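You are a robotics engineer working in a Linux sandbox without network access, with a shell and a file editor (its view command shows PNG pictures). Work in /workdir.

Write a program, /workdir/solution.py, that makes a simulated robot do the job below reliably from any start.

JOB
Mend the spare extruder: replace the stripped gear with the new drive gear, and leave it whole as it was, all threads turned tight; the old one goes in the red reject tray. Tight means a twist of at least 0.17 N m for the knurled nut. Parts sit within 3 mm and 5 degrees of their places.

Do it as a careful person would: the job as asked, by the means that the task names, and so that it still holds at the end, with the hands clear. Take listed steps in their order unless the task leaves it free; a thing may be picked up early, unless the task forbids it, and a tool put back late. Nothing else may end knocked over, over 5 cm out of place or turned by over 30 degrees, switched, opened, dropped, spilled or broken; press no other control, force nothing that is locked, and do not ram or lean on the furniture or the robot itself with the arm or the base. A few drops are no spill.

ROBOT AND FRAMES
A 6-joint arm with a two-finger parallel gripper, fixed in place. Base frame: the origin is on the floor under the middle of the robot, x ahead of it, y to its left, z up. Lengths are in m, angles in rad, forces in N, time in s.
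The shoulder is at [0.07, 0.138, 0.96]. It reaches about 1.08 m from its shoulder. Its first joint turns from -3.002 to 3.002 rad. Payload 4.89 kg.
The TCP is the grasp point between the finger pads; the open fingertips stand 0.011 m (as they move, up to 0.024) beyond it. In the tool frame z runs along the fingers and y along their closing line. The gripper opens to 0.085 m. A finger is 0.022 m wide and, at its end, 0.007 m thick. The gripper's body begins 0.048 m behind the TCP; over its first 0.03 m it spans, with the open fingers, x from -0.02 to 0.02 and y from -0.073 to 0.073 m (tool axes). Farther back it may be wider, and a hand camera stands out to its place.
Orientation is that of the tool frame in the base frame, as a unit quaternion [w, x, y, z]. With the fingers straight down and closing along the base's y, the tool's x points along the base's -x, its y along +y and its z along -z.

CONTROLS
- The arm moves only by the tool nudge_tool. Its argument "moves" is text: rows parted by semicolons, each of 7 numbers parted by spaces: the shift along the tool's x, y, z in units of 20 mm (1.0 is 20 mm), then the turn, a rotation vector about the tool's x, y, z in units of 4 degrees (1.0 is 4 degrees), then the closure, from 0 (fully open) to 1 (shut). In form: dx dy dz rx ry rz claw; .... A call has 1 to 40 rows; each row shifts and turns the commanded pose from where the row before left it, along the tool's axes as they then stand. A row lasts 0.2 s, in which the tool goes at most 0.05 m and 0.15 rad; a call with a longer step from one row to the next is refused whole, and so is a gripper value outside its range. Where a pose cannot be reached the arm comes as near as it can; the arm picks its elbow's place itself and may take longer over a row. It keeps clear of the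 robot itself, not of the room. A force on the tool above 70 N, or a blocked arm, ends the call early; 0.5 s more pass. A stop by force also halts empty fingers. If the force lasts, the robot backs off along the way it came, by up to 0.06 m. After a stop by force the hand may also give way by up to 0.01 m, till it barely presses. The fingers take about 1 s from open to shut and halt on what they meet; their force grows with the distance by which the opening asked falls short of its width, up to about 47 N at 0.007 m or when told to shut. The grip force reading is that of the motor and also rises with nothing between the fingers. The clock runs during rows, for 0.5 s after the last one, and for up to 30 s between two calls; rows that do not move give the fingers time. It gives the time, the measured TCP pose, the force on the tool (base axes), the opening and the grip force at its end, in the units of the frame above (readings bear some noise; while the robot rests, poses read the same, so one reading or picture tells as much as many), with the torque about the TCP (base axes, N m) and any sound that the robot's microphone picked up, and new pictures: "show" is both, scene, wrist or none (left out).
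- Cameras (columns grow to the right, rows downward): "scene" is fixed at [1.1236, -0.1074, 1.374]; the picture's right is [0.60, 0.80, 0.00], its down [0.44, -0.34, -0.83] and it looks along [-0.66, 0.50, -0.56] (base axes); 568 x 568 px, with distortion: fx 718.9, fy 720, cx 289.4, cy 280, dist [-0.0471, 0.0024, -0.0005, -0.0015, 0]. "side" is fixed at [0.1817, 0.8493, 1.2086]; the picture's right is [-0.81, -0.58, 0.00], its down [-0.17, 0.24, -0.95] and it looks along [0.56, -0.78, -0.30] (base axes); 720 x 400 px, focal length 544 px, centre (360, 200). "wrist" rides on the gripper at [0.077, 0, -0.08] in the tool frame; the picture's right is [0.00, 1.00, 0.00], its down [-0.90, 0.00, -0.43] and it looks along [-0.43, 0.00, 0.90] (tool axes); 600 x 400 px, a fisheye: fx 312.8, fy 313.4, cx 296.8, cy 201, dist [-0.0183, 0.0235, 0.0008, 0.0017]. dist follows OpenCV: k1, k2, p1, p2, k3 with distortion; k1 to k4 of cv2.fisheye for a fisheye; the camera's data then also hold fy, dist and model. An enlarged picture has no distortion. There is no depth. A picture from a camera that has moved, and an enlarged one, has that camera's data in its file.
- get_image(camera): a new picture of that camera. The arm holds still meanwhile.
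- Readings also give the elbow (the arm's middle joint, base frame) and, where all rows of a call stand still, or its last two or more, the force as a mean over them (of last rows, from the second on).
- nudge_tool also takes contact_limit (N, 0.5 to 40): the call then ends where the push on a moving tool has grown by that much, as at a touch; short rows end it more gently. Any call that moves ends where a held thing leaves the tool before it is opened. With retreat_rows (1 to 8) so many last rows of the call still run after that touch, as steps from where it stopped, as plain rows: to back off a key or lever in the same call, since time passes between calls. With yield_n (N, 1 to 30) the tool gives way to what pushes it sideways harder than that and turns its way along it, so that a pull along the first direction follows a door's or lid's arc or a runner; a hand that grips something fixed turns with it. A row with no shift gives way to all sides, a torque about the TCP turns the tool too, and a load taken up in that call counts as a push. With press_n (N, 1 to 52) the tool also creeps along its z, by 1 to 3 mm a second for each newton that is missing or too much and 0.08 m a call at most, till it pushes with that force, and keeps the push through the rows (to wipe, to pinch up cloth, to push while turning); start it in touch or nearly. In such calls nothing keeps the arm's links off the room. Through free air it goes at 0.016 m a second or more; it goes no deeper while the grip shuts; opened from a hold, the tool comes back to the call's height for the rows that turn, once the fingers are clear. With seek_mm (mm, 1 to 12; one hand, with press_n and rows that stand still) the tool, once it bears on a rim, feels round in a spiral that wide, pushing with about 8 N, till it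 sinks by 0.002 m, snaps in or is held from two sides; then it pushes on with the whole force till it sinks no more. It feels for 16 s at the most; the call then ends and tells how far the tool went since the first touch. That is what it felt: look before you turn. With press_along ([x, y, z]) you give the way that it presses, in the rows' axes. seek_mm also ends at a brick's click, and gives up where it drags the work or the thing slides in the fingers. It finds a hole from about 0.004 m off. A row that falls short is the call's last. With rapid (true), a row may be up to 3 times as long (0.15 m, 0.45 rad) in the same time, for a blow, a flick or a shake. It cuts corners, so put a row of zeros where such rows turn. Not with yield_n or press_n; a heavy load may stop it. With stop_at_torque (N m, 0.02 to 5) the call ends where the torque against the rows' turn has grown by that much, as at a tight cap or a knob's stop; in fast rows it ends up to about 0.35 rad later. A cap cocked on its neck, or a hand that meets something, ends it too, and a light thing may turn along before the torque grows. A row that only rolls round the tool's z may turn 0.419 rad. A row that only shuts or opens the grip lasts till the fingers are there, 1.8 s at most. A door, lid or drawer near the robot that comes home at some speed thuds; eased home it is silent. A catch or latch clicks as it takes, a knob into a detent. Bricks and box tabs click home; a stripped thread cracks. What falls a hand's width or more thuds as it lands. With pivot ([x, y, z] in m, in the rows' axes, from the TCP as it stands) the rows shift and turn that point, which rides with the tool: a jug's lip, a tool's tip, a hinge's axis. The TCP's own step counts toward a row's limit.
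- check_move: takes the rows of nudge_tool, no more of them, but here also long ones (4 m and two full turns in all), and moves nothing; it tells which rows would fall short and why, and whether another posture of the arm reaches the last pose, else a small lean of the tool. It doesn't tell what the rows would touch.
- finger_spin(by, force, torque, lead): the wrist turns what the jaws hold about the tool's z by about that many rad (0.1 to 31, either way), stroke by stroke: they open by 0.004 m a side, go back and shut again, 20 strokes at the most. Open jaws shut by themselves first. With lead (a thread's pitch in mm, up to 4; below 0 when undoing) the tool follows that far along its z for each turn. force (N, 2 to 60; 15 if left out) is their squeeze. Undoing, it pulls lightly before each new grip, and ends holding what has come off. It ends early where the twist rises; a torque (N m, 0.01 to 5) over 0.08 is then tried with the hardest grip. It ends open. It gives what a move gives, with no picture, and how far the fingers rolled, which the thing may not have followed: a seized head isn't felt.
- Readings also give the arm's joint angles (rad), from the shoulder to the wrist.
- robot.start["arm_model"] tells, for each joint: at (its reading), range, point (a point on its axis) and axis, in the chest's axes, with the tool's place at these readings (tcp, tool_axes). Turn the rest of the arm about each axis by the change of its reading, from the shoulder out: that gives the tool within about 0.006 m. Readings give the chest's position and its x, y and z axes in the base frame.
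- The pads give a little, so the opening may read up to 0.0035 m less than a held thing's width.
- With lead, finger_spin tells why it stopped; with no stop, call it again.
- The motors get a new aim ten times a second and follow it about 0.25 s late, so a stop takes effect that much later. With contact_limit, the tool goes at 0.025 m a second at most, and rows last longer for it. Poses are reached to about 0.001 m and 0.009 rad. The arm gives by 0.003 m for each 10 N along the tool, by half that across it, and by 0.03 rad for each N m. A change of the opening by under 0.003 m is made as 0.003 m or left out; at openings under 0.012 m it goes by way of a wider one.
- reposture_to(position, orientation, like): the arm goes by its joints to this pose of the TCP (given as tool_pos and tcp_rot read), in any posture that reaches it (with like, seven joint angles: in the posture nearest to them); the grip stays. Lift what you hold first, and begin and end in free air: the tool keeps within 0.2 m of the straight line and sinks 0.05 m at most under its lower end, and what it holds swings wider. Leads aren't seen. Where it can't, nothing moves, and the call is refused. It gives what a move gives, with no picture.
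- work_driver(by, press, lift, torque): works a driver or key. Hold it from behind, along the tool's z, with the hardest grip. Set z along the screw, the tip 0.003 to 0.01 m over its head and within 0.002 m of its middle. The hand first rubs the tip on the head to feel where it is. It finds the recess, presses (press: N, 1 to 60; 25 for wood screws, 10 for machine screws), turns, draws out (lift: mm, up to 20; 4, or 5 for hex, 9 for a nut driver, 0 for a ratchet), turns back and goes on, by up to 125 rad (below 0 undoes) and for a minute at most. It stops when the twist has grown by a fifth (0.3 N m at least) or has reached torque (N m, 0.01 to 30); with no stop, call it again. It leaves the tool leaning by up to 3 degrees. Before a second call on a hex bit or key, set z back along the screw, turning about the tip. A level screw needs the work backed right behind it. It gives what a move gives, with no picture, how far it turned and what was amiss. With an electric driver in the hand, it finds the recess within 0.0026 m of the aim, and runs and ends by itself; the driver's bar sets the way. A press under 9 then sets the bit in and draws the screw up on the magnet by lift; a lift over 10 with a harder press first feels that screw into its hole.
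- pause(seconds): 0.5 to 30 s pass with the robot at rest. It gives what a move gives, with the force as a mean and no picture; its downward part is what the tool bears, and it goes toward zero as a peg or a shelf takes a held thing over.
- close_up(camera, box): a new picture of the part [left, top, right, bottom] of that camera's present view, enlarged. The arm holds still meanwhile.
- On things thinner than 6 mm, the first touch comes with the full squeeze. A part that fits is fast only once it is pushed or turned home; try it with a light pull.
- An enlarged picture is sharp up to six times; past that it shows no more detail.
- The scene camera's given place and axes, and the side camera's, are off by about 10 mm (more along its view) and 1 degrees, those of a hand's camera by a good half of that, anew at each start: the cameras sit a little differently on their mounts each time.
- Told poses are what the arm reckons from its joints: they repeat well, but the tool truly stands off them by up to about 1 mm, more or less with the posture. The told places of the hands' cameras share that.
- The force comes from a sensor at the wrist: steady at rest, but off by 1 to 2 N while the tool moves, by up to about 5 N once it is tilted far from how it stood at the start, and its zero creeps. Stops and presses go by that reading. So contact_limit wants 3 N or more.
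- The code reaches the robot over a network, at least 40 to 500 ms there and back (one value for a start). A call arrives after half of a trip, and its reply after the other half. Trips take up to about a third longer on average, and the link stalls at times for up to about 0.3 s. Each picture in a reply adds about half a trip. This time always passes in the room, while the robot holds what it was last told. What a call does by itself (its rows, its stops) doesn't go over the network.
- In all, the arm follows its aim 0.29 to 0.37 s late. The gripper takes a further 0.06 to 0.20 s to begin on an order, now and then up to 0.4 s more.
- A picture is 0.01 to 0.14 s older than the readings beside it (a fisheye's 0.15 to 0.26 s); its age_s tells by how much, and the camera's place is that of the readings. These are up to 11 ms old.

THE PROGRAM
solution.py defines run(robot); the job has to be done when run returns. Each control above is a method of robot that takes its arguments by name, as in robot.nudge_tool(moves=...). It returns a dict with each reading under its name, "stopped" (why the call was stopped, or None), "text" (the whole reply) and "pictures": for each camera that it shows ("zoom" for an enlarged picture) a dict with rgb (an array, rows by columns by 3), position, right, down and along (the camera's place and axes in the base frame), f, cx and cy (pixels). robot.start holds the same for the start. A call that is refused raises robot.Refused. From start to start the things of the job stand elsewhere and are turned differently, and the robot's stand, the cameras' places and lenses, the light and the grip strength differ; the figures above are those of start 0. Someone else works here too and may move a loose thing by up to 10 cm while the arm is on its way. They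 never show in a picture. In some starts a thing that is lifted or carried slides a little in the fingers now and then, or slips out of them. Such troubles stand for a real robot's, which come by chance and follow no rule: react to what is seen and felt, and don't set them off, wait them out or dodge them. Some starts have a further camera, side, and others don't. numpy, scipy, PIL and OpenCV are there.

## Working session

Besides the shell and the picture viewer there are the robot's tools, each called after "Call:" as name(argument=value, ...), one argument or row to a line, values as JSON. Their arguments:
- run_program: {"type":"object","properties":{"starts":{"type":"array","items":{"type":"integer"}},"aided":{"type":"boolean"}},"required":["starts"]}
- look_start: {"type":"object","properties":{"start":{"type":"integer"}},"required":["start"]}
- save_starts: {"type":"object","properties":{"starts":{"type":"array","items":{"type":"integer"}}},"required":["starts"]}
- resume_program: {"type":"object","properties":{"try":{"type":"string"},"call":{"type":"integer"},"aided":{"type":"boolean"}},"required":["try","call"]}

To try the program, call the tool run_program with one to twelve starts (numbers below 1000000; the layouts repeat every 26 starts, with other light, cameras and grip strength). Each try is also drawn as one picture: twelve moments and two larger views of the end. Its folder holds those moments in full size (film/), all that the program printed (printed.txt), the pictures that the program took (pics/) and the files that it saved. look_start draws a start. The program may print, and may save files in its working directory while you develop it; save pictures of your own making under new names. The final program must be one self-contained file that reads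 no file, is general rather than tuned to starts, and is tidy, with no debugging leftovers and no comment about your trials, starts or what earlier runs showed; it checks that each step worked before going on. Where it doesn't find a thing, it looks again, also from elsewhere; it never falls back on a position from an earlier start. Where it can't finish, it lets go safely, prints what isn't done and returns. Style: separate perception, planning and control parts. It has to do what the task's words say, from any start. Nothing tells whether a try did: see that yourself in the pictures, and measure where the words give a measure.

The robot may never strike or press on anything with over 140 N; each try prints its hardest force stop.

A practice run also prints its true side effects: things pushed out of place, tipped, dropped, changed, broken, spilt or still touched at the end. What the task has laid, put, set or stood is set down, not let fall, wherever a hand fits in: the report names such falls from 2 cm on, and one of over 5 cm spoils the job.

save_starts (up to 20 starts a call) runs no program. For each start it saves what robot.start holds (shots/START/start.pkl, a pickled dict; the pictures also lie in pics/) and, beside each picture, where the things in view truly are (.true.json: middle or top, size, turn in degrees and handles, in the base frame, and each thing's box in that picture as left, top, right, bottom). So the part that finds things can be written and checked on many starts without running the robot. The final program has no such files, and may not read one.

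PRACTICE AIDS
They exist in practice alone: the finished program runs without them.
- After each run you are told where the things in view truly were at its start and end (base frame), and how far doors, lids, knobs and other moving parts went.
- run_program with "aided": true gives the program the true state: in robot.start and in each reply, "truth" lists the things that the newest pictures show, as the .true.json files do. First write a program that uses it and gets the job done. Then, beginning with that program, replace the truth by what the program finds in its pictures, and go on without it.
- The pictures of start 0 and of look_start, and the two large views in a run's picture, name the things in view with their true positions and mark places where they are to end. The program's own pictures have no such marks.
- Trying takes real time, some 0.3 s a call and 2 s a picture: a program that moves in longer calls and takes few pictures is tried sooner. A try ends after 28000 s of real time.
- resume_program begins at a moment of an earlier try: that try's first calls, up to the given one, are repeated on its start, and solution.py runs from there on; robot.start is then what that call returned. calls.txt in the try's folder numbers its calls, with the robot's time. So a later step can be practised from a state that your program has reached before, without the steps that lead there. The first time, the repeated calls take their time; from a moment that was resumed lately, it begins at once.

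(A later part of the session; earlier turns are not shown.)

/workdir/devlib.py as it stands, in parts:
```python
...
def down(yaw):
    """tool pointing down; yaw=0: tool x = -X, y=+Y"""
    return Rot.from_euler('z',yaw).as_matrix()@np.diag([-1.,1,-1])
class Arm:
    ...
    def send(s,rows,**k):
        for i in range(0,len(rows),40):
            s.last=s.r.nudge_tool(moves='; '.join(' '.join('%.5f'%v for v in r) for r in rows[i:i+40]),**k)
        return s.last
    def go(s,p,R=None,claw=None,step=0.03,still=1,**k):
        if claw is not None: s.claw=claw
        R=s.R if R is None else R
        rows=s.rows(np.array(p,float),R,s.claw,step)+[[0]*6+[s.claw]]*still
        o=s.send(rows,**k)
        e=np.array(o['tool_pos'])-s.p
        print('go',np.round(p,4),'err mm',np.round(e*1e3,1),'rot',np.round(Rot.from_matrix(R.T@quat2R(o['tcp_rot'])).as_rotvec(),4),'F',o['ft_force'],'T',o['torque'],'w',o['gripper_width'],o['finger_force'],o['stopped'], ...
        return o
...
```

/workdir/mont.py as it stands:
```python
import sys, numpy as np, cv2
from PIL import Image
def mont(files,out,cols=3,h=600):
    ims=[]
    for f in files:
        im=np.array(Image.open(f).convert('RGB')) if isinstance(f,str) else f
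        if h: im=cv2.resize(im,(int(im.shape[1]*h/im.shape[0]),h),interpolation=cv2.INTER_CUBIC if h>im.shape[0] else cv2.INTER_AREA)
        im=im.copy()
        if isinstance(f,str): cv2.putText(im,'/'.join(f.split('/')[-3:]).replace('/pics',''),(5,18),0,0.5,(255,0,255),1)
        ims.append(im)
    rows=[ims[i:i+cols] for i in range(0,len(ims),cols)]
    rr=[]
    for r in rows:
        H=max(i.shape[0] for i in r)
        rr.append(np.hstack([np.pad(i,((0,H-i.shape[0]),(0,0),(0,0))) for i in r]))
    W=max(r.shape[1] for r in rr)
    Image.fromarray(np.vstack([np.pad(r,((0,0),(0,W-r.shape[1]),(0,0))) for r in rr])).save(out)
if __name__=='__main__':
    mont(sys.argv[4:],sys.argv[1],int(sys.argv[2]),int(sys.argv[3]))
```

```bash
cd /workdir; R=$(ls -d runs/* | tail -1); cut -c1-260 $R/printed.txt | grep -v '^time_s'
```

```text
go [0.5   0.48  1.053] err mm [ 0.7 -0.1  0.3] rot [-0.0018 -0.0008  0.004 ] F [0.0, -0.2, -0.3] T [0.04, 0.0, 0.01] w 0.0853 0.0 None t 3.5
go [0.5   0.48  0.853] err mm [0.5 0.4 0.4] rot [-0.0018 -0.0008  0.004 ] F [0.1, -0.1, 0.2] T [0.0, 0.01, 0.0] w 0.0853 0.0 None t 6.7
go [0.5   0.48  0.823] err mm [0.6 0.5 8.1] rot [-0.0018 -0.0008  0.004 ] F [-0.6, 0.0, 1.0] T [0.0, -0.07, 0.0] w 0.0853 0.3 stopped in row 26: the force on the tool changed by as much as was asked; the commanded pose now lies on the row's line, as far along 
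claw 0.000000 t 13.6 p [0.5007, 0.4804, 0.8312] F [-0.7, 0.3, 0.7] T [-0.04, -0.09, 0.0] w 0.0853 0.0 j -0.161  []
go [0.5   0.48  0.853] err mm [ 0.4  0.1 -0.3] rot [-0.0018 -0.0008  0.004 ] F [0.0, -0.1, 0.1] T [0.01, 0.0, -0.01] w 0.0853 0.1 None t 14.8
go [0.5   0.48  0.853] err mm [ 0.4  0.1 -0.3] rot [-0.0018 -0.0008  0.004 ] F [0.0, -0.3, 0.1] T [0.03, -0.01, -0.01] w 0.0684 0.0 None t 17.1
go [0.5   0.48  0.823] err mm [ 0.7  0.2 13.8] rot [-0.0018 -0.0008  0.004 ] F [-0.5, 0.4, 0.9] T [-0.09, -0.08, 0.01] w 0.0684 0.3 stopped in row 19: the force on the tool changed by as much as was asked; the commanded pose now lies on the row's line, as far 
claw 0.200000 t 22.7 p [0.5007, 0.4802, 0.8368] F [-0.2, 0.2, 1.1] T [-0.07, -0.04, 0.01] w 0.0684 0.7 j -0.161  []
go [0.5   0.48  0.853] err mm [0.5 0.1 0.2] rot [-0.0018 -0.0008  0.004 ] F [0.0, 0.2, -0.3] T [-0.03, 0.0, 0.0] w 0.0684 0.1 None t 23.9
go [0.5   0.48  0.853] err mm [0.6 0.2 0.2] rot [-0.0018 -0.0008  0.004 ] F [-0.3, 0.3, -0.2] T [-0.04, -0.04, 0.0] w 0.0551 0.0 None t 26.2
go [0.5   0.48  0.823] err mm [ 0.7  0.4 17.1] rot [-0.0018 -0.0008  0.004 ] F [-0.3, 0.0, 0.7] T [-0.01, -0.07, 0.02] w 0.0551 0.1 stopped in row 16: the force on the tool changed by as much as was asked; the commanded pose now lies on the row's line, as far 
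claw 0.350000 t 31.3 p [0.5007, 0.4804, 0.8401] F [-0.5, -0.2, 0.9] T [0.01, -0.06, 0.01] w 0.0551 0.0 j -0.161  []
go [0.5   0.48  0.853] err mm [ 0.5  0.3 -0.4] rot [-0.0037 -0.0015  0.004 ] F [-0.4, -0.1, 0.0] T [0.01, -0.05, 0.0] w 0.0551 0.0 None t 32.4
go [0.5   0.48  0.853] err mm [ 0.6  0.4 -0.5] rot [-0.0037 -0.0015  0.004 ] F [-0.5, 0.1, -0.5] T [-0.02, -0.07, 0.0] w 0.0424 0.0 None t 34.8
go [0.5   0.48  0.823] err mm [ 0.2 -0.2 19.2] rot [-0.0018 -0.0008  0.004 ] F [-0.4, -0.2, 0.6] T [0.04, -0.06, 0.01] w 0.0424 0.0 stopped in row 14: the force on the tool changed by as much as was asked; the commanded pose now lies on the row's line, as far 
claw 0.500000 t 39.3 p [0.5002, 0.4798, 0.8423] F [-0.6, 0.1, 0.5] T [-0.02, -0.07, 0.01] w 0.0424 0.0 j -0.161  []
go [0.5   0.48  0.853] err mm [ 0.1 -0.3 -0.3] rot [-0.0037 -0.0015  0.004 ] F [-0.4, 0.4, -0.1] T [-0.06, -0.06, 0.0] w 0.0424 0.1 None t 40.4
go [0.5   0.48  0.853] err mm [ 0.1 -0.3 -0.3] rot [-0.0037 -0.0015  0.004 ] F [-0.6, 0.1, -0.1] T [-0.01, -0.08, 0.0] w 0.0252 0.1 None t 42.8
go [0.5   0.48  0.823] err mm [ 0.6  0.  21.2] rot [-0.0018 -0.0008  0.004 ] F [-0.5, 0.2, 0.6] T [-0.04, -0.07, 0.01] w 0.0252 0.1 stopped in row 12: the force on the tool changed by as much as was asked; the commanded pose now lies on the row's line, as far 
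claw 0.700000 t 46.8 p [0.5006, 0.48, 0.8442] F [-0.7, 0.1, 0.8] T [-0.01, -0.1, 0.01] w 0.0252 0.0 j -0.161  []
go [0.5   0.48  0.853] err mm [0.5 0.  0.2] rot [-0.0037 -0.0015  0.004 ] F [0.1, -0.1, -0.1] T [0.02, 0.01, -0.01] w 0.0252 0.0 None t 48.0
go [0.5   0.48  0.853] err mm [0.5 0.  0.2] rot [-0.0037 -0.0015  0.004 ] F [-0.1, 0.5, -0.3] T [-0.07, -0.02, -0.01] w 0.0172 0.0 None t 50.1
go [0.5   0.48  0.823] err mm [ 0.5  0.  21.5] rot [-0.0018 -0.0008  0.004 ] F [-0.2, 0.0, 0.8] T [-0.01, 0.01, 0.01] w 0.0172 0.1 stopped in row 12: the force on the tool changed by as much as was asked; the commanded pose now lies on the row's line, as far a
claw 0.800000 t 54.3 p [0.5006, 0.48, 0.8446] F [-0.2, -0.1, 0.4] T [0.0, -0.02, 0.01] w 0.0172 0.1 j -0.162  []
go [0.5   0.48  0.853] err mm [ 0.6  0.  -0.2] rot [-0.0037 -0.0015  0.004 ] F [-0.5, 0.0, -0.5] T [0.0, -0.07, -0.01] w 0.0172 0.0 None t 55.5
go [0.5   0.48  0.853] err mm [ 0.7  0.  -0.2] rot [-0.0037 -0.0015  0.004 ] F [-0.4, 0.4, -0.1] T [-0.05, -0.07, -0.01] w 0.0 34.2 None t 57.9
go [0.5   0.48  0.823] err mm [ 1.   0.2 21.2] rot [-0.0037 -0.0015  0.004 ] F [-0.2, 0.4, 0.9] T [-0.07, -0.03, 0.02] w 0.0 34.3 stopped in row 12: the force on the tool changed by as much as was asked; the commanded pose now lies on the row's line, as far al
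claw 1.000000 t 62.0 p [0.501, 0.4802, 0.8442] F [-0.2, 0.1, 0.6] T [-0.03, -0.03, 0.02] w 0.0 34.4 j -0.162  []
go [0.5   0.48  0.853] err mm [ 0.6 -0.1 -0.1] rot [-0.0037 -0.0015  0.004 ] F [-0.1, 0.2, -0.4] T [-0.02, 0.0, 0.0] w 0.0 34.0 None t 63.2
go [0.5  0.48 1.  ] err mm [ 0.1 -0.6 -0.1] rot [-0.0037 -0.0015  0.004 ] F [-0.6, 0.2, -0.1] T [-0.03, -0.08, -0.01] w 0.0359 0.1 None t 65.2
go [0.754 0.197 0.996] err mm [ 0.1 -1.  -0.6] rot [-0.0038  0.0014 -0.0002] F [-0.6, 0.6, 0.1] T [-0.1, -0.07, 0.0] w 0.0359 0.0 None t 68.7
go [0.754  0.197  0.9385] err mm [ 0.4 -0.3  3.1] rot [-0.0101  0.0015 -0.0021] F [-1.0, 0.9, 8.5] T [0.17, -0.05, 0.01] w 0.0364 0.3 None t 70.1
go [0.7536 0.1973 0.9354] err mm [ 0.8 -0.5  5.9] rot [-0.0178 -0.002  -0.0021] F [0.8, 0.9, 14.0] T [0.29, -0.15, 0.0] w 0.0364 1.7 None t 71.2
go [0.7532 0.1975 0.9326] err mm [1.8 0.1 8.4] rot [-0.0222 -0.0026 -0.0021] F [1.1, 2.0, 17.2] T [0.41, -0.19, 0.02] w 0.0369 2.9 None t 72.3
go [0.7522 0.1969 0.9301] err mm [ 2.  -0.4 11. ] rot [-0.0285 -0.0024 -0.0021] F [3.0, 1.2, 21.4] T [0.48, -0.3, 0.01] w 0.0369 3.7 None t 73.5
grip t 74.9 p [0.7536, 0.1967, 0.9373] F [3.2, 1.5, 15.2] T [-0.03, 0.04, 0.0] w 0.0239 46.5 j 0.785  []
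  loosen t 75.8 p [0.7536, 0.1968, 0.9372] F [-0.1, 0.2, 16.8] T [0.01, -0.12, -0.06] w 0.0239 46.4 j 0.759  []
  loosen t 76.8 p [0.7537, 0.1968, 0.9372] F [0.7, 0.7, 17.0] T [0.0, -0.05, -0.03] w 0.0239 46.7 j 0.724  []
  loosen t 77.7 p [0.7536, 0.1967, 0.9371] F [2.1, 2.6, 16.6] T [-0.07, -0.04, -0.04] w 0.0239 46.5 j 0.686  []
  loosen t 78.7 p [0.7535, 0.1968, 0.9371] F [-0.1, 0.7, 16.5] T [0.03, -0.04, -0.04] w 0.0239 46.3 j 0.653  []
  loosen t 79.6 p [0.7536, 0.1968, 0.937] F [0.5, 0.5, 16.7] T [-0.01, -0.01, -0.03] w 0.0239 46.7 j 0.616  []
  loosen t 80.6 p [0.7536, 0.1967, 0.937] F [0.1, 0.4, 16.4] T [-0.02, -0.1, -0.04] w 0.0239 46.8 j 0.581  []
  loosen t 81.6 p [0.7536, 0.1966, 0.937] F [0.3, 0.5, 16.7] T [-0.11, -0.07, -0.03] w 0.0239 46.7 j 0.546  []
  loosen t 82.5 p [0.7536, 0.1966, 0.9369] F [0.2, 0.3, 17.2] T [0.03, -0.07, -0.02] w 0.0239 47.0 j 0.51  []
turn t 85.1 p [0.7547, 0.1962, 0.9373] F [3.2, -0.1, 14.3] T [-0.02, -0.15, -0.01] w 0.0239 46.9 j -2.351  []
open t 87.2 p [0.7545, 0.1958, 0.937] F [-1.6, -2.0, -0.6] T [-0.09, -0.05, 0.03] w 0.0317 0.0 j -2.353  []
back t 89.6 p [0.7483, 0.2001, 0.9326] F [-6.8, 6.9, 0.1] T [-0.25, -0.02, 0.1] w 0.0317 0.0 j 0.785  []
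grip t 91.2 p [0.7525, 0.1978, 0.933] F [0.7, 3.3, 7.0] T [0.1, -0.08, 0.06] w 0.0 38.3 j 0.792  []
turn t 93.9 p [0.7508, 0.1956, 0.9292] F [-6.2, -2.0, 0.4] T [-0.08, 0.08, -0.03] w 0.0 37.7 j -2.353  []
open t 95.9 p [0.7507, 0.1955, 0.9304] F [-1.9, 0.1, 2.7] T [0.01, -0.02, 0.0] w 0.0328 0.1 j -2.354  []
back t 98.5 p [0.7521, 0.1964, 0.9326] F [-1.8, 1.6, 4.6] T [0.01, -0.01, 0.05] w 0.032 0.4 j 0.791  []
grip t 100.0 p [0.7521, 0.1964, 0.9304] F [0.3, 0.0, -0.2] T [-0.01, 0.04, 0.01] w 0.0 37.3 j 0.789  []
turn t 102.6 p [0.7521, 0.1963, 0.9309] F [0.1, 0.0, 0.0] T [0.0, 0.02, -0.01] w 0.0 37.0 j -2.354  []
open t 104.2 p [0.7519, 0.1962, 0.9322] F [-1.2, -0.5, 2.7] T [0.01, -0.01, -0.01] w 0.032 0.0 j -2.354  []
back t 106.5 p [0.752, 0.1967, 0.9325] F [-1.5, 1.1, 3.9] T [0.06, -0.03, 0.05] w 0.032 0.5 j 0.792  []
grip t 108.1 p [0.7518, 0.1964, 0.931] F [-0.3, -0.3, 0.4] T [0.04, -0.03, 0.0] w 0.0 37.5 j 0.791  []
turn t 110.7 p [0.7523, 0.1964, 0.9315] F [-0.2, 0.0, 0.3] T [-0.01, -0.02, 0.0] w 0.0 36.7 j -2.351  []
open t 112.2 p [0.7523, 0.1963, 0.9324] F [-1.4, -1.0, 2.7] T [0.05, -0.07, 0.0] w 0.032 0.0 j -2.351  []
back t 114.6 p [0.7522, 0.1964, 0.9324] F [-1.1, 0.4, 2.7] T [0.09, 0.0, 0.04] w 0.032 0.0 j 0.794  []
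grip t 116.3 p [0.7522, 0.1963, 0.9316] F [0.1, -0.1, 0.7] T [0.01, 0.03, 0.01] w 0.0 37.0 j 0.792  []
turn t 118.9 p [0.752, 0.1968, 0.9327] F [-0.4, 0.5, 0.2] T [-0.07, -0.06, -0.01] w 0.0 37.1 j -2.353  []
open t 120.5 p [0.7519, 0.1968, 0.9327] F [-0.1, 0.2, -0.4] T [-0.03, -0.01, 0.0] w 0.032 0.2 j -2.353  []
back t 122.8 p [0.7518, 0.1968, 0.9328] F [-0.4, 0.4, 1.9] T [-0.01, 0.03, 0.0] w 0.032 0.1 j 0.794  []
grip t 124.3 p [0.7517, 0.1967, 0.9325] F [0.0, -0.4, -0.2] T [0.05, 0.0, 0.0] w 0.0 37.8 j 0.791  []
turn t 126.9 p [0.7518, 0.1967, 0.9324] F [-0.4, 0.0, 0.3] T [0.0, -0.06, 0.01] w 0.0 37.7 j -2.351  []
open t 128.4 p [0.7519, 0.1967, 0.9328] F [-0.3, 0.1, 0.8] T [-0.01, -0.02, 0.01] w 0.032 0.1 j -2.349  []
back t 130.8 p [0.7517, 0.1967, 0.9331] F [-0.5, 0.0, 0.3] T [0.0, -0.06, 0.0] w 0.032 0.1 j 0.792  []
grip t 132.3 p [0.7517, 0.1967, 0.933] F [0.0, 0.0, 0.2] T [0.01, 0.0, 0.0] w 0.0 37.4 j 0.791  []
turn t 134.9 p [0.7517, 0.1968, 0.9329] F [0.4, 0.0, 0.0] T [-0.01, 0.05, 0.0] w 0.0 37.7 j -2.356  []
open t 136.4 p [0.7517, 0.1968, 0.9328] F [-0.2, 0.1, 0.2] T [-0.01, -0.03, 0.01] w 0.032 0.2 j -2.354  []
back t 138.8 p [0.752, 0.1958, 0.9331] F [-0.1, 0.0, 0.1] T [0.0, 0.0, 0.0] w 0.032 0.1 j 0.794  []
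grip t 140.3 p [0.752, 0.1958, 0.9332] F [-0.2, -0.2, 0.1] T [0.03, 0.0, 0.0] w 0.0 37.4 j 0.792  []
turn t 142.9 p [0.7521, 0.1956, 0.9333] F [0.3, -0.7, 0.4] T [0.09, 0.05, 0.01] w 0.0 38.1 j -2.354  []
open t 144.4 p [0.7521, 0.1957, 0.9332] F [0.2, 0.1, -0.1] T [-0.01, 0.04, 0.0] w 0.032 0.1 j -2.354  []
back t 146.8 p [0.7522, 0.1959, 0.9335] F [-0.2, -0.1, 0.4] T [0.02, -0.01, -0.01] w 0.032 0.0 j 0.791  []
grip t 148.3 p [0.7522, 0.1958, 0.9335] F [-0.2, 0.1, -0.3] T [-0.01, -0.01, -0.01] w 0.0 37.0 j 0.787  []
turn t 150.9 p [0.7523, 0.1957, 0.9335] F [-0.4, 0.0, 0.1] T [-0.02, -0.05, 0.01] w 0.0 37.4 j -2.354  []
open t 152.4 p [0.7525, 0.1958, 0.9345] F [0.0, 0.0, -0.2] T [-0.01, 0.0, -0.01] w 0.032 0.1 j -2.354  []
back t 154.8 p [0.7525, 0.1962, 0.9341] F [-0.2, 0.2, 0.1] T [-0.04, -0.01, 0.0] w 0.032 0.1 j 0.791  []
grip t 156.3 p [0.7523, 0.1964, 0.9341] F [-0.1, 0.3, 0.3] T [-0.06, 0.0, 0.0] w 0.0 37.6 j 0.789  []
turn t 158.9 p [0.7523, 0.1964, 0.9341] F [-0.3, -0.1, -0.3] T [0.0, -0.04, 0.01] w 0.0 37.9 j -2.353  []
open t 160.4 p [0.7522, 0.1963, 0.9341] F [-0.4, 0.0, 0.1] T [0.0, -0.04, 0.01] w 0.032 0.1 j -2.354  []
back t 162.8 p [0.7523, 0.1962, 0.9348] F [-0.3, -0.1, 0.4] T [0.01, -0.03, -0.01] w 0.032 0.0 j 0.791  []
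grip t 164.3 p [0.7523, 0.1963, 0.9347] F [-0.4, 0.1, 0.2] T [-0.02, -0.05, 0.0] w 0.0 38.0 j 0.789  []
turn t 166.9 p [0.7523, 0.1965, 0.9348] F [0.0, -0.2, -0.2] T [0.02, 0.0, 0.0] w 0.0 37.3 j -2.353  []
open t 168.2 p [0.7523, 0.1965, 0.9348] F [-0.3, 0.3, 0.0] T [-0.04, -0.04, 0.01] w 0.032 0.1 j -2.353  []
back t 170.6 p [0.7518, 0.1964, 0.9351] F [-0.6, -0.1, 0.4] T [0.02, -0.08, 0.0] w 0.032 0.0 j 0.792  []
grip t 172.1 p [0.7518, 0.1965, 0.9352] F [-0.2, -0.1, 0.6] T [0.02, -0.03, 0.01] w 0.0 37.6 j 0.791  []
turn t 174.7 p [0.7518, 0.1965, 0.9351] F [-0.5, -0.4, 0.1] T [0.06, -0.06, 0.0] w 0.0 37.6 j -2.351  []
open t 176.2 p [0.752, 0.1963, 0.9361] F [-0.2, -0.1, 0.1] T [0.02, -0.02, 0.0] w 0.032 0.0 j -2.351  []
back t 178.5 p [0.7524, 0.1961, 0.9354] F [0.0, -0.2, 0.3] T [0.02, 0.02, -0.01] w 0.032 0.1 j 0.791  []
grip t 179.9 p [0.7523, 0.1961, 0.9357] F [-0.4, -0.1, 0.5] T [0.01, -0.04, 0.0] w 0.0 37.8 j 0.789  []
turn t 182.4 p [0.7523, 0.1962, 0.9357] F [-0.2, 0.1, 0.2] T [-0.01, -0.03, -0.01] w 0.0 37.7 j -2.353  []
pull t 183.8 p [0.7522, 0.1963, 0.9378] F [-0.3, 0.1, 0.4] T [-0.01, -0.04, -0.01] w 0.0 37.6 j -2.351  []
    spare extruder [0.786, 0.231, 0.868] -99.0 0 [0.82, 0.917]
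    gear cover [0.79, 0.231, 0.91] -98.0 0 [0.902, 0.919]
    knurled nut [0.799, 0.29, 0.916] -99.0 0 [0.909, 0.923]
    knurled nut [0.78, 0.172, 0.919] 11.0 0 [0.912, 0.926]
unpull t 185.2 p [0.7522, 0.1964, 0.9359] F [0.0, -0.1, 0.6] T [0.01, 0.0, 0.0] w 0.0 37.9 j -2.351  []
open t 186.8 p [0.7522, 0.1964, 0.9359] F [0.0, -0.1, 0.2] T [0.02, 0.0, 0.0] w 0.032 0.1 j -2.351  []
back t 189.2 p [0.7521, 0.1965, 0.9358] F [-0.2, -0.1, 0.1] T [0.01, -0.02, 0.0] w 0.032 0.0 j 0.791  []
grip t 190.7 p [0.7521, 0.1966, 0.9358] F [0.1, -0.3, 0.0] T [0.03, 0.03, -0.01] w 0.0 37.2 j 0.787  []
turn t 193.3 p [0.752, 0.1967, 0.9368] F [-0.5, 0.1, 0.1] T [-0.02, -0.07, 0.0] w 0.0 37.8 j -2.351  []
pull t 194.6 p [0.7521, 0.1966, 0.9378] F [-0.1, 0.0, -0.1] T [-0.01, -0.01, 0.0] w 0.0 37.9 j -2.349  []
    spare extruder [0.786, 0.231, 0.868] -99.0 0 [0.82, 0.917]
    gear cover [0.79, 0.231, 0.91] -98.0 0 [0.902, 0.919]
    knurled nut [0.799, 0.29, 0.916] -99.0 0 [0.909, 0.923]
    knurled nut [0.78, 0.172, 0.92] 117.0 0 [0.913, 0.927]
unpull t 196.1 p [0.7521, 0.1967, 0.9369] F [-0.1, -0.2, 0.1] T [0.04, -0.02, -0.02] w 0.0 37.5 j -2.349  []
open t 197.7 p [0.7521, 0.1967, 0.9369] F [-0.4, -0.1, -0.2] T [0.01, -0.05, -0.01] w 0.032 0.0 j -2.349  []
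back t 200.0 p [0.7521, 0.1966, 0.9369] F [-0.2, -0.3, 0.0] T [0.05, -0.01, 0.0] w 0.032 0.1 j 0.794  []
grip t 201.6 p [0.752, 0.1967, 0.9369] F [-0.2, 0.0, 0.3] T [0.0, -0.02, 0.0] w 0.0 37.9 j 0.792  []
turn t 204.1 p [0.7521, 0.1967, 0.9369] F [-0.4, 0.2, 0.0] T [-0.03, -0.06, -0.01] w 0.0 38.0 j -2.351  []
pull t 205.5 p [0.7521, 0.1967, 0.9389] F [0.0, 0.1, 0.1] T [-0.01, 0.01, -0.02] w 0.0 38.3 j -2.349  []
    spare extruder [0.786, 0.231, 0.868] -99.0 0 [0.82, 0.917]
    gear cover [0.79, 0.231, 0.91] -98.0 0 [0.902, 0.919]
    knurled nut [0.799, 0.29, 0.916] -99.0 0 [0.909, 0.923]
    knurled nut [0.78, 0.172, 0.92] -134.0 0 [0.913, 0.927]
unpull t 206.9 p [0.7521, 0.1966, 0.9368] F [-0.2, 0.3, 0.2] T [-0.04, 0.0, 0.0] w 0.0 37.8 j -2.349  []
open t 208.5 p [0.7521, 0.1966, 0.9369] F [-0.1, 0.0, 0.1] T [-0.01, 0.0, 0.0] w 0.032 0.0 j -2.349  []
back t 211.0 p [0.7521, 0.1965, 0.9372] F [0.1, -0.1, 0.0] T [0.01, 0.04, -0.01] w 0.032 0.1 j 0.789  []
grip t 212.6 p [0.7521, 0.1965, 0.9373] F [0.2, 0.1, 0.3] T [-0.01, 0.04, 0.0] w 0.0 37.6 j 0.791  []
turn t 215.1 p [0.7522, 0.1963, 0.9372] F [0.0, 0.7, 0.1] T [-0.09, 0.0, -0.01] w 0.0 37.2 j -2.358  []
pull t 216.5 p [0.7521, 0.1963, 0.9394] F [-0.1, 0.2, -0.2] T [-0.01, -0.02, -0.01] w 0.0 37.7 j -2.356  []
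    spare extruder [0.786, 0.231, 0.868] -99.0 0 [0.82, 0.917]
    gear cover [0.79, 0.231, 0.91] -98.0 0 [0.902, 0.919]
    knurled nut [0.799, 0.29, 0.916] -99.0 0 [0.909, 0.923]
    knurled nut [0.78, 0.172, 0.92] -26.0 0 [0.913, 0.927]
unpull t 217.9 p [0.7522, 0.1963, 0.9372] F [-0.1, -0.3, 0.1] T [0.04, -0.01, 0.0] w 0.0 37.5 j -2.356  []
open t 219.4 p [0.7522, 0.1963, 0.9372] F [0.2, -0.4, 0.0] T [0.06, 0.03, 0.01] w 0.032 0.1 j -2.356  []
back t 221.8 p [0.7525, 0.196, 0.9375] F [-0.1, 0.0, 0.2] T [0.01, -0.01, 0.0] w 0.032 0.0 j 0.791  []
grip t 223.4 p [0.7525, 0.1961, 0.9375] F [0.0, -0.2, 0.4] T [0.03, 0.0, -0.01] w 0.0 37.5 j 0.787  []
turn t 225.9 p [0.752, 0.1962, 0.9382] F [-0.2, -0.1, 0.1] T [0.01, -0.02, -0.01] w 0.0 37.9 j -2.354  []
pull t 227.3 p [0.7518, 0.1964, 0.9395] F [0.1, -0.3, 0.2] T [0.03, 0.02, -0.01] w 0.0 37.6 j -2.353  []
    spare extruder [0.786, 0.231, 0.868] -99.0 0 [0.82, 0.917]
    gear cover [0.79, 0.231, 0.91] -98.0 0 [0.902, 0.919]
    knurled nut [0.799, 0.29, 0.916] -99.0 0 [0.909, 0.923]
    knurled nut [0.78, 0.172, 0.92] 80.0 0 [0.913, 0.927]
unpull t 228.7 p [0.7519, 0.1962, 0.9383] F [0.1, -0.1, -0.4] T [0.01, 0.02, 0.0] w 0.0 37.8 j -2.353  []
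open t 230.2 p [0.7519, 0.1962, 0.9384] F [-0.2, -0.1, 0.0] T [0.0, -0.02, -0.01] w 0.032 0.0 j -2.353  []
back t 232.6 p [0.7519, 0.1959, 0.9384] F [0.2, -0.2, 0.1] T [0.02, 0.03, -0.01] w 0.032 0.1 j 0.791  []
grip t 234.1 p [0.752, 0.196, 0.9384] F [0.5, -0.2, 0.5] T [0.01, 0.08, -0.01] w 0.0 37.7 j 0.787  []
turn t 236.7 p [0.7521, 0.196, 0.9382] F [-0.3, -0.1, -0.2] T [0.0, -0.03, -0.01] w 0.0 37.9 j -2.353  []
pull t 238.1 p [0.7523, 0.1961, 0.9403] F [-0.1, -0.2, 0.0] T [0.01, -0.01, -0.01] w 0.0 37.5 j -2.351  []
    spare extruder [0.786, 0.231, 0.868] -99.0 0 [0.82, 0.917]
    gear cover [0.79, 0.231, 0.91] -98.0 0 [0.902, 0.919]
    knurled nut [0.799, 0.29, 0.916] -99.0 0 [0.909, 0.923]
    knurled nut [0.78, 0.172, 0.921] -176.0 0 [0.914, 0.928]
unpull t 239.5 p [0.7521, 0.1963, 0.9384] F [0.2, 0.0, 0.1] T [-0.01, 0.04, -0.01] w 0.0 37.6 j -2.351  []
open t 241.1 p [0.7521, 0.1963, 0.9384] F [-0.2, 0.1, 0.3] T [-0.02, -0.02, 0.0] w 0.032 0.1 j -2.351  []
back t 243.4 p [0.752, 0.1963, 0.9386] F [0.0, 0.0, 0.1] T [0.0, 0.0, 0.0] w 0.032 0.1 j 0.791  []
grip t 244.7 p [0.752, 0.1963, 0.9386] F [-0.3, -0.2, -0.1] T [0.02, -0.04, 0.0] w 0.0 38.1 j 0.791  []
turn t 247.3 p [0.7522, 0.1961, 0.9395] F [-0.1, -0.2, 0.1] T [0.01, 0.0, -0.01] w 0.0 37.4 j -2.351  []
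pull t 248.6 p [0.7522, 0.1961, 0.9403] F [-0.1, 0.1, 0.3] T [-0.02, 0.0, -0.01] w 0.0 38.1 j -2.349  []
    spare extruder [0.786, 0.231, 0.868] -99.0 0 [0.82, 0.917]
    gear cover [0.79, 0.231, 0.91] -98.0 0 [0.902, 0.919]
    knurled nut [0.799, 0.29, 0.916] -99.0 0 [0.909, 0.923]
    knurled nut [0.78, 0.172, 0.921] -68.0 0 [0.914, 0.928]
unpull t 250.1 p [0.7522, 0.1962, 0.9392] F [-0.4, 0.0, 0.3] T [0.0, -0.05, 0.0] w 0.0 37.4 j -2.349  []
open t 251.6 p [0.7523, 0.1962, 0.9392] F [-0.1, 0.1, 0.3] T [-0.02, -0.01, 0.01] w 0.032 0.0 j -2.349  []
back t 253.9 p [0.7521, 0.1964, 0.9394] F [-0.2, -0.2, -0.1] T [0.02, -0.03, 0.0] w 0.032 0.1 j 0.792  []
grip t 255.5 p [0.752, 0.1965, 0.9394] F [-0.2, 0.1, 0.2] T [0.0, -0.02, 0.0] w 0.0 37.9 j 0.791  []
turn t 258.0 p [0.7522, 0.1964, 0.9392] F [0.3, -0.2, 0.5] T [0.01, 0.04, 0.0] w 0.0 37.5 j -2.349  []
pull t 259.5 p [0.7523, 0.1961, 0.9412] F [0.5, 0.0, -0.2] T [0.0, 0.07, -0.01] w 0.0 38.2 j -2.347  []
    spare extruder [0.786, 0.231, 0.868] -99.0 0 [0.82, 0.917]
    gear cover [0.79, 0.231, 0.91] -98.0 0 [0.902, 0.919]
    knurled nut [0.799, 0.29, 0.916] -99.0 0 [0.909, 0.923]
    knurled nut [0.78, 0.171, 0.921] 36.0 0 [0.914, 0.928]
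unpull t 260.9 p [0.7521, 0.1961, 0.9391] F [0.2, -0.3, 0.1] T [0.04, 0.02, 0.0] w 0.0 38.0 j -2.347  []
open t 262.4 p [0.7521, 0.1961, 0.9391] F [-0.3, -0.5, 0.4] T [0.06, -0.05, 0.0] w 0.032 0.0 j -2.347  []
back t 264.8 p [0.752, 0.1961, 0.9395] F [-0.1, 0.1, 0.1] T [-0.01, -0.01, -0.01] w 0.032 0.1 j 0.791  []
taken
    spare extruder [0.786, 0.231, 0.868] -99.0 0 [0.82, 0.917]
    gear cover [0.79, 0.231, 0.91] -98.0 0 [0.902, 0.919]
    knurled nut [0.799, 0.29, 0.916] -99.0 0 [0.909, 0.923]
    knurled nut [0.78, 0.171, 0.922] 141.0 0 [0.915, 0.929]
```

```bash
cd /workdir; cat >> devlib.py <<'E'
def st(tag,o):
    print(tag,'t',o['time_s'],'p',o['tool_pos'],'F',o.get('mean force',o['ft_force']),'T',o['torque'],'w',o['gripper_width'],o['finger_force'],'j',o['joint angles'][-1],(o['stopped'] or '')[:60], [l for l in o['text'].split('\n') if 'sound' in l or 'heard' in l])
def tru(o,names=('knurled nut','gear cover','spare extruder','stripped gear','new drive gear','motor pinion')):
    for t in o.get('truth',[]):
        if t['name'] in names: print('   ',t['name'],t['centre'],t['yaw'],t['tilt'],t['foot_top_z'])
def roll(deg,claw):
    n=int(np.ceil(abs(deg)/23.5)); return [[0,0,0,0,0,deg/4/n,claw]]*n
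def dz(mm,claw): return [[0,0,-mm/20,0,0,0,claw]]
def still(claw,n=1): return [[0]*6+[claw]]*n
def settle(a,tgt,n=3):
    o=a.go(tgt)
    for i in range(n):
        e=np.array(tgt)-np.array(o['tool_pos'])
        if np.abs(e).max()<0.00025 or np.abs(e).max()>0.002: break
        o=a.go(a.p+e)
    return o
E
cat > solution.py <<'E'
import sys; sys.path.insert(0,'/workdir')
from devlib import *
def run(robot):
    a=Arm(robot)
    T=robot.start['truth']
    n=[np.array(t['centre']) for t in T if t['name']=='knurled nut']
    a.go(n[1]+[0,0,0.08],down(np.radians(-110)),claw=0.6)
    settle(a,[*n[1][:2],0.938])
    for k in range(22):
        o=a.send(still(1.0)); st('grip',o)
        o=a.send(roll(-180,1)+dz(0.5,1)+still(1,2)); st('turn%d'%k,o); a.p[2]+=0.0005
        if k>=9:
            o=a.send(dz(1.2,1)+still(1,3),show='wrist'); st('pull',o); tru(o,['knurled nut','spare extruder'])
            if o['mean force'][2]>-1.2: a.p[2]+=0.0012; break
            o=a.send(dz(-1.2,1))
        o=a.send(still(0.62)+dz(7,0.62)+roll(180,0.62)+dz(-7,0.62)); st('back',o)
    a.R=down(np.radians(70)); a.claw=1
    o=a.go(a.p+[0,0,0.02],show='wrist'); tru(o)
    o=robot.close_up(camera='wrist',box=[240,200,360,320])
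    o=robot.close_up(camera='side',box=[270,190,340,250])
E
```

```text
(no output)
```

Call:
run_program(
  starts=[0],
  aided=true,
)

```text
start 0: the program ran to its end; ended at 99 s after 43 calls; force stops 0; side effects: ex nut1 is still touched; picture: runs/006_start0/film.png
truly, at the start (base frame, m): spare extruder middle [0.771, 0.255, 0.868], turned -110.0 degrees; motor pinion middle [0.786, 0.287, 0.889], turned -92.0 degrees; new drive gear middle [0.64, 0.49, 0.839], turned -1.0 degrees; gear cover middle [0.774, 0.253, 0.91], turned -110.0 degrees; knurled nut middle [0.795, 0.31, 0.916], turned -110.0 degrees; knurled nut middle [0.754, 0.197, 0.916], turned -110.0 degrees; stripped gear middle [0.774, 0.253, 0.89], turned -110.0 degrees; red reject tray top [0.604, 0.357, 0.824], turned -45.0 degrees; red reject tray middle [0.604, 0.357, 0.832], turned -45.0 degrees
truly, at the end (base frame, m): spare extruder middle [0.768, 0.249, 0.877], turned -110.0 degrees; motor pinion middle [0.785, 0.284, 0.894], turned -92.0 degrees; new drive gear middle [0.64, 0.49, 0.839], turned -1.0 degrees; gear cover middle [0.773, 0.253, 0.919], turned -110.0 degrees; knurled nut middle [0.794, 0.309, 0.917], turned -110.0 degrees; knurled nut middle [0.753, 0.198, 0.937], turned 75.0 degrees; stripped gear middle [0.773, 0.251, 0.899], turned -110.0 degrees; red reject tray top [0.604, 0.357, 0.824], turned -45.0 degrees; red reject tray middle [0.604, 0.357, 0.832], turned -45.0 degrees; parts board middle [0.687, 0.475, 0.829], turned -38.0 degrees; printer plug middle [0.967, 0.459, 0.867], turned -45.0 degrees; lamp plug middle [1.048, 0.377, 0.867], turned -45.0 degrees; dryer plug middle [0.886, 0.54, 0.867], turned -45.0 degrees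; lamp head middle [1.134, 0.131, 0.977], turned to -0.0 degrees (shut 0.0, open 60.0); alcohol spray bottle middle [0.728, 0.615, 0.932], turned -31.0 degrees; spray bottle trigger middle [0.702, 0.631, 1.0], turned to -0.0 degrees (shut 0.0, open 20.0)
truly, parts that move: lamp head turns from 0 (shut) to 60 (open) degrees: -0 at the start, -0 to -0 on the way, -0 at the end; spray bottle trigger turns from 0 (shut) to 20 (open) degrees: -0 at the start, -0 to -0 on the way, -0 at the end
0239 46.5 j -1.134  []
back t 65.1 p [0.7538, 0.1975, 0.9411] F [-0.7, 0.0, 0.6] T [0.0, -0.1, 0.02] w 0.0328 0.0 j 2.011  []
grip t 66.6 p [0.754, 0.1975, 0.9414] F [0.44, 0.04, 0.7] T [-0.02, -0.12, 0.0] w 0.0239 47.0 j 2.011  []
turn7 t 69.6 p [0.7535, 0.1959, 0.9418] F [-2.57, -2.22, 0.37] T [-0.2, -0.24, -0.01] w 0.0239 46.7 j -1.131  []
back t 73.0 p [0.754, 0.1972, 0.9415] F [-0.2, 0.1, 0.5] T [-0.01, -0.02, 0.01] w 0.0328 0.0 j 2.012  []
grip t 74.5 p [0.7539, 0.1972, 0.9417] F [-0.45, 0.02, 0.69] T [0.05, 0.02, 0.02] w 0.0239 46.9 j 2.011  []
turn8 t 77.5 p [0.7535, 0.1959, 0.9424] F [-2.92, -2.35, 0.75] T [-0.15, -0.05, -0.01] w 0.0239 46.5 j -1.133  []
back t 80.6 p [0.754, 0.1972, 0.9419] F [-0.3, 0.5, 0.7] T [-0.07, -0.03, 0.01] w 0.0328 0.1 j 2.011  []
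grip t 82.2 p [0.754, 0.1972, 0.9421] F [-0.22, 0.31, 0.73] T [-0.03, 0.02, 0.01] w 0.0239 47.2 j 2.011  []
turn9 t 85.1 p [0.7536, 0.196, 0.9426] F [-2.17, -2.29, 0.6] T [-0.01, 0.0, -0.02] w 0.0239 46.7 j -1.136  []
pull t 86.7 p [0.7536, 0.196, 0.9426] F [-2.55, -2.05, -1.26] T [-0.04, 0.02, -0.02] w 0.0239 46.6 j -1.136  []
    spare extruder [0.771, 0.255, 0.868] -110.0 0 [0.82, 0.917]
    knurled nut [0.794, 0.31, 0.916] -110.0 0 [0.909, 0.923]
    knurled nut [0.754, 0.197, 0.921] -106.0 0 [0.914, 0.928]
back t 91.0 p [0.7535, 0.1969, 0.9424] F [-0.1, 0.0, 0.4] T [0.0, -0.02, 0.02] w 0.0328 0.0 j 2.012  []
grip t 92.4 p [0.7536, 0.1968, 0.9427] F [0.12, -0.16, 0.73] T [-0.02, -0.1, 0.02] w 0.0239 46.7 j 2.012  []
turn10 t 95.3 p [0.7536, 0.1963, 0.9431] F [-2.32, -2.21, 0.73] T [-0.06, 0.05, -0.02] w 0.0239 47.2 j -1.134  []
pull t 96.9 p [0.7536, 0.1963, 0.9431] F [-2.2, -2.13, -1.17] T [-0.06, -0.01, -0.02] w 0.0239 46.9 j -1.134  []
    spare extruder [0.771, 0.255, 0.868] -110.0 0 [0.82, 0.917]
    knurled nut [0.794, 0.31, 0.916] -110.0 0 [0.909, 0.923]
    knurled nut [0.753, 0.197, 0.921] 74.0 0 [0.914, 0.928]
go [0.7538 0.1978 0.9644] err mm [-0.4 -0.4 -5.5] rot [-0.0011  0.0016 -0.0009] F [0.8, 2.7, -12.8] T [-0.03, 0.01, 0.02] w 0.0239 46.5 None t 98.1
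    spare extruder [0.768, 0.25, 0.877] -110.0 7 [0.819, 0.935]
    motor pinion [0.785, 0.284, 0.893] -92.0 7 [0.883, 0.904]
    new drive gear [0.64, 0.49, 0.839] -1.0 0 [0.829, 0.85]
    gear cover [0.773, 0.253, 0.919] -110.0 7 [0.902, 0.936]
    knurled nut [0.794, 0.309, 0.917] -110.0 7 [0.909, 0.926]
    knurled nut [0.753, 0.198, 0.937] 75.0 7 [0.928, 0.945]
    stripped gear [0.773, 0.251, 0.899] -110.0 7 [0.885, 0.913]
```

```bash
cd /workdir; R=$(ls -d runs/* | tail -1); cut -c1-200 $R/printed.txt | grep -v '^time_s'; python3 mont.py v/m.png 2 700 $(ls $R/pics/*zoom.png)
```

```text
go [0.754 0.197 0.996] err mm [-0.1 -0.2  0. ] rot [-0.0011  0.0016  0.0036] F [-0.4, 0.0, 0.5] T [-0.01, -0.06, 0.01] w 0.0343 0.0 None t 4.4
go [0.754 0.197 0.938] err mm [-0.1 -0.4  0. ] rot [0.0005 0.0028 0.0036] F [-0.1, -0.3, 0.3] T [0.03, -0.01, 0.01] w 0.0343 0.0 None t 5.8
go [0.7541 0.1974 0.938 ] err mm [-0.2 -1.   0.1] rot [0.0005 0.0028 0.0036] F [-0.3, -0.3, 0.0] T [0.04, -0.05, 0.01] w 0.0343 0.1 None t 6.9
go [0.7542 0.198  0.9379] err mm [ 0.2 -0.8  0.3] rot [0.0005 0.0028 0.0036] F [-0.5, 0.1, -0.1] T [-0.02, -0.07, 0.0] w 0.0343 0.1 None t 8.1
go [0.7538 0.1978 0.9377] err mm [ 0.6 -0.6  0.5] rot [0.0005 0.0028 0.0036] F [-0.5, -0.1, 0.1] T [0.02, -0.07, -0.01] w 0.0343 0.1 None t 9.3
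grip t 10.8 p [0.7545, 0.1971, 0.9383] F [-0.17, -0.28, 0.22] T [0.02, -0.03, 0.01] w 0.0239 46.6 j 2.012  []
turn0 t 13.8 p [0.754, 0.1961, 0.9387] F [0.72, -3.76, 2.75] T [-0.03, 0.01, -0.02] w 0.0239 46.6 j -1.131  []
back t 17.5 p [0.7538, 0.1972, 0.9384] F [0.4, 0.0, 0.1] T [0.0, 0.04, 0.01] w 0.0328 0.1 j 2.012  []
grip t 19.1 p [0.7543, 0.197, 0.9385] F [1.56, -0.35, 0.47] T [0.0, -0.05, -0.01] w 0.0239 46.8 j 2.011  []
turn1 t 22.0 p [0.7539, 0.1963, 0.939] F [0.8, -3.66, 0.65] T [0.04, 0.01, -0.02] w 0.0239 46.8 j -1.133  []
back t 26.0 p [0.7538, 0.1972, 0.9387] F [-0.1, 0.1, 0.1] T [-0.01, -0.02, 0.04] w 0.0328 0.0 j 2.014  []
grip t 27.4 p [0.7542, 0.1971, 0.939] F [0.68, -0.12, 0.51] T [-0.01, -0.1, 0.01] w 0.0239 46.8 j 2.012  []
turn2 t 30.3 p [0.7537, 0.1962, 0.9397] F [-0.32, -3.36, 0.96] T [-0.02, -0.07, -0.02] w 0.0239 46.8 j -1.129  []
back t 33.5 p [0.754, 0.1975, 0.9392] F [-0.6, -0.3, 0.5] T [0.05, -0.09, 0.02] w 0.0328 0.0 j 2.012  []
grip t 35.0 p [0.7543, 0.1974, 0.9394] F [0.25, -0.24, 0.63] T [0.0, -0.09, 0.0] w 0.0239 47.5 j 2.011  []
turn3 t 38.0 p [0.7537, 0.1958, 0.9398] F [-0.99, -2.83, 0.3] T [-0.11, 0.07, -0.03] w 0.0239 46.7 j -1.134  []
back t 41.4 p [0.7539, 0.1971, 0.9396] F [-0.1, 0.1, 0.7] T [-0.01, 0.0, 0.01] w 0.0328 0.1 j 2.014  []
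grip t 42.9 p [0.7543, 0.197, 0.9399] F [0.95, -0.15, 0.9] T [0.0, -0.04, 0.0] w 0.0239 46.8 j 2.014  []
turn4 t 45.8 p [0.7537, 0.1961, 0.9405] F [-2.46, -2.18, 0.97] T [-0.08, -0.04, 0.0] w 0.0239 47.0 j -1.136  []
back t 49.2 p [0.7541, 0.1972, 0.9405] F [-0.5, 0.2, 0.7] T [-0.02, -0.06, 0.02] w 0.0328 0.0 j 2.012  []
grip t 50.8 p [0.7542, 0.1973, 0.9405] F [-0.28, 0.22, 0.56] T [-0.04, -0.04, 0.02] w 0.0239 47.1 j 2.011  []
turn5 t 53.7 p [0.7536, 0.1961, 0.9409] F [-2.27, -2.3, 0.58] T [-0.13, -0.09, 0.0] w 0.0239 47.1 j -1.136  []
back t 57.0 p [0.7537, 0.1975, 0.9406] F [-0.5, 0.2, 0.2] T [-0.03, -0.07, 0.02] w 0.0328 0.0 j 2.012  []
grip t 58.6 p [0.754, 0.1974, 0.9408] F [0.35, -0.07, 0.4] T [-0.05, -0.04, 0.01] w 0.0239 47.1 j 2.014  []
turn6 t 61.5 p [0.7536, 0.1961, 0.9411] F [-2.21, -2.47, 0.58] T [0.0, -0.05, -0.01] w 0.0239 46.5 j -1.134  []
back t 65.1 p [0.7538, 0.1975, 0.9411] F [-0.7, 0.0, 0.6] T [0.0, -0.1, 0.02] w 0.0328 0.0 j 2.011  []
grip t 66.6 p [0.754, 0.1975, 0.9414] F [0.44, 0.04, 0.7] T [-0.02, -0.12, 0.0] w 0.0239 47.0 j 2.011  []
turn7 t 69.6 p [0.7535, 0.1959, 0.9418] F [-2.57, -2.22, 0.37] T [-0.2, -0.24, -0.01] w 0.0239 46.7 j -1.131  []
back t 73.0 p [0.754, 0.1972, 0.9415] F [-0.2, 0.1, 0.5] T [-0.01, -0.02, 0.01] w 0.0328 0.0 j 2.012  []
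grip t 74.5 p [0.7539, 0.1972, 0.9417] F [-0.45, 0.02, 0.69] T [0.05, 0.02, 0.02] w 0.0239 46.9 j 2.011  []
turn8 t 77.5 p [0.7535, 0.1959, 0.9424] F [-2.92, -2.35, 0.75] T [-0.15, -0.05, -0.01] w 0.0239 46.5 j -1.133  []
back t 80.6 p [0.754, 0.1972, 0.9419] F [-0.3, 0.5, 0.7] T [-0.07, -0.03, 0.01] w 0.0328 0.1 j 2.011  []
grip t 82.2 p [0.754, 0.1972, 0.9421] F [-0.22, 0.31, 0.73] T [-0.03, 0.02, 0.01] w 0.0239 47.2 j 2.011  []
turn9 t 85.1 p [0.7536, 0.196, 0.9426] F [-2.17, -2.29, 0.6] T [-0.01, 0.0, -0.02] w 0.0239 46.7 j -1.136  []
pull t 86.7 p [0.7536, 0.196, 0.9426] F [-2.55, -2.05, -1.26] T [-0.04, 0.02, -0.02] w 0.0239 46.6 j -1.136  []
    spare extruder [0.771, 0.255, 0.868] -110.0 0 [0.82, 0.917]
    knurled nut [0.794, 0.31, 0.916] -110.0 0 [0.909, 0.923]
    knurled nut [0.754, 0.197, 0.921] -106.0 0 [0.914, 0.928]
back t 91.0 p [0.7535, 0.1969, 0.9424] F [-0.1, 0.0, 0.4] T [0.0, -0.02, 0.02] w 0.0328 0.0 j 2.012  []
grip t 92.4 p [0.7536, 0.1968, 0.9427] F [0.12, -0.16, 0.73] T [-0.02, -0.1, 0.02] w 0.0239 46.7 j 2.012  []
turn10 t 95.3 p [0.7536, 0.1963, 0.9431] F [-2.32, -2.21, 0.73] T [-0.06, 0.05, -0.02] w 0.0239 47.2 j -1.134  []
pull t 96.9 p [0.7536, 0.1963, 0.9431] F [-2.2, -2.13, -1.17] T [-0.06, -0.01, -0.02] w 0.0239 46.9 j -1.134  []
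    spare extruder [0.771, 0.255, 0.868] -110.0 0 [0.82, 0.917]
    knurled nut [0.794, 0.31, 0.916] -110.0 0 [0.909, 0.923]
    knurled nut [0.753, 0.197, 0.921] 74.0 0 [0.914, 0.928]
go [0.7538 0.1978 0.9644] err mm [-0.4 -0.4 -5.5] rot [-0.0011  0.0016 -0.0009] F [0.8, 2.7, -12.8] T [-0.03, 0.01, 0.02] w 0.0239 46.5 None t 98.1
    spare extruder [0.768, 0.25, 0.877] -110.0 7 [0.819, 0.935]
    motor pinion [0.785, 0.284, 0.893] -92.0 7 [0.883, 0.904]
    new drive gear [0.64, 0.49, 0.839] -1.0 0 [0.829, 0.85]
    gear cover [0.773, 0.253, 0.919] -110.0 7 [0.902, 0.936]
    knurled nut [0.794, 0.309, 0.917] -110.0 7 [0.909, 0.926]
    knurled nut [0.753, 0.198, 0.937] 75.0 7 [0.928, 0.945]
    stripped gear [0.773, 0.251, 0.899] -110.0 7 [0.885, 0.913]
```

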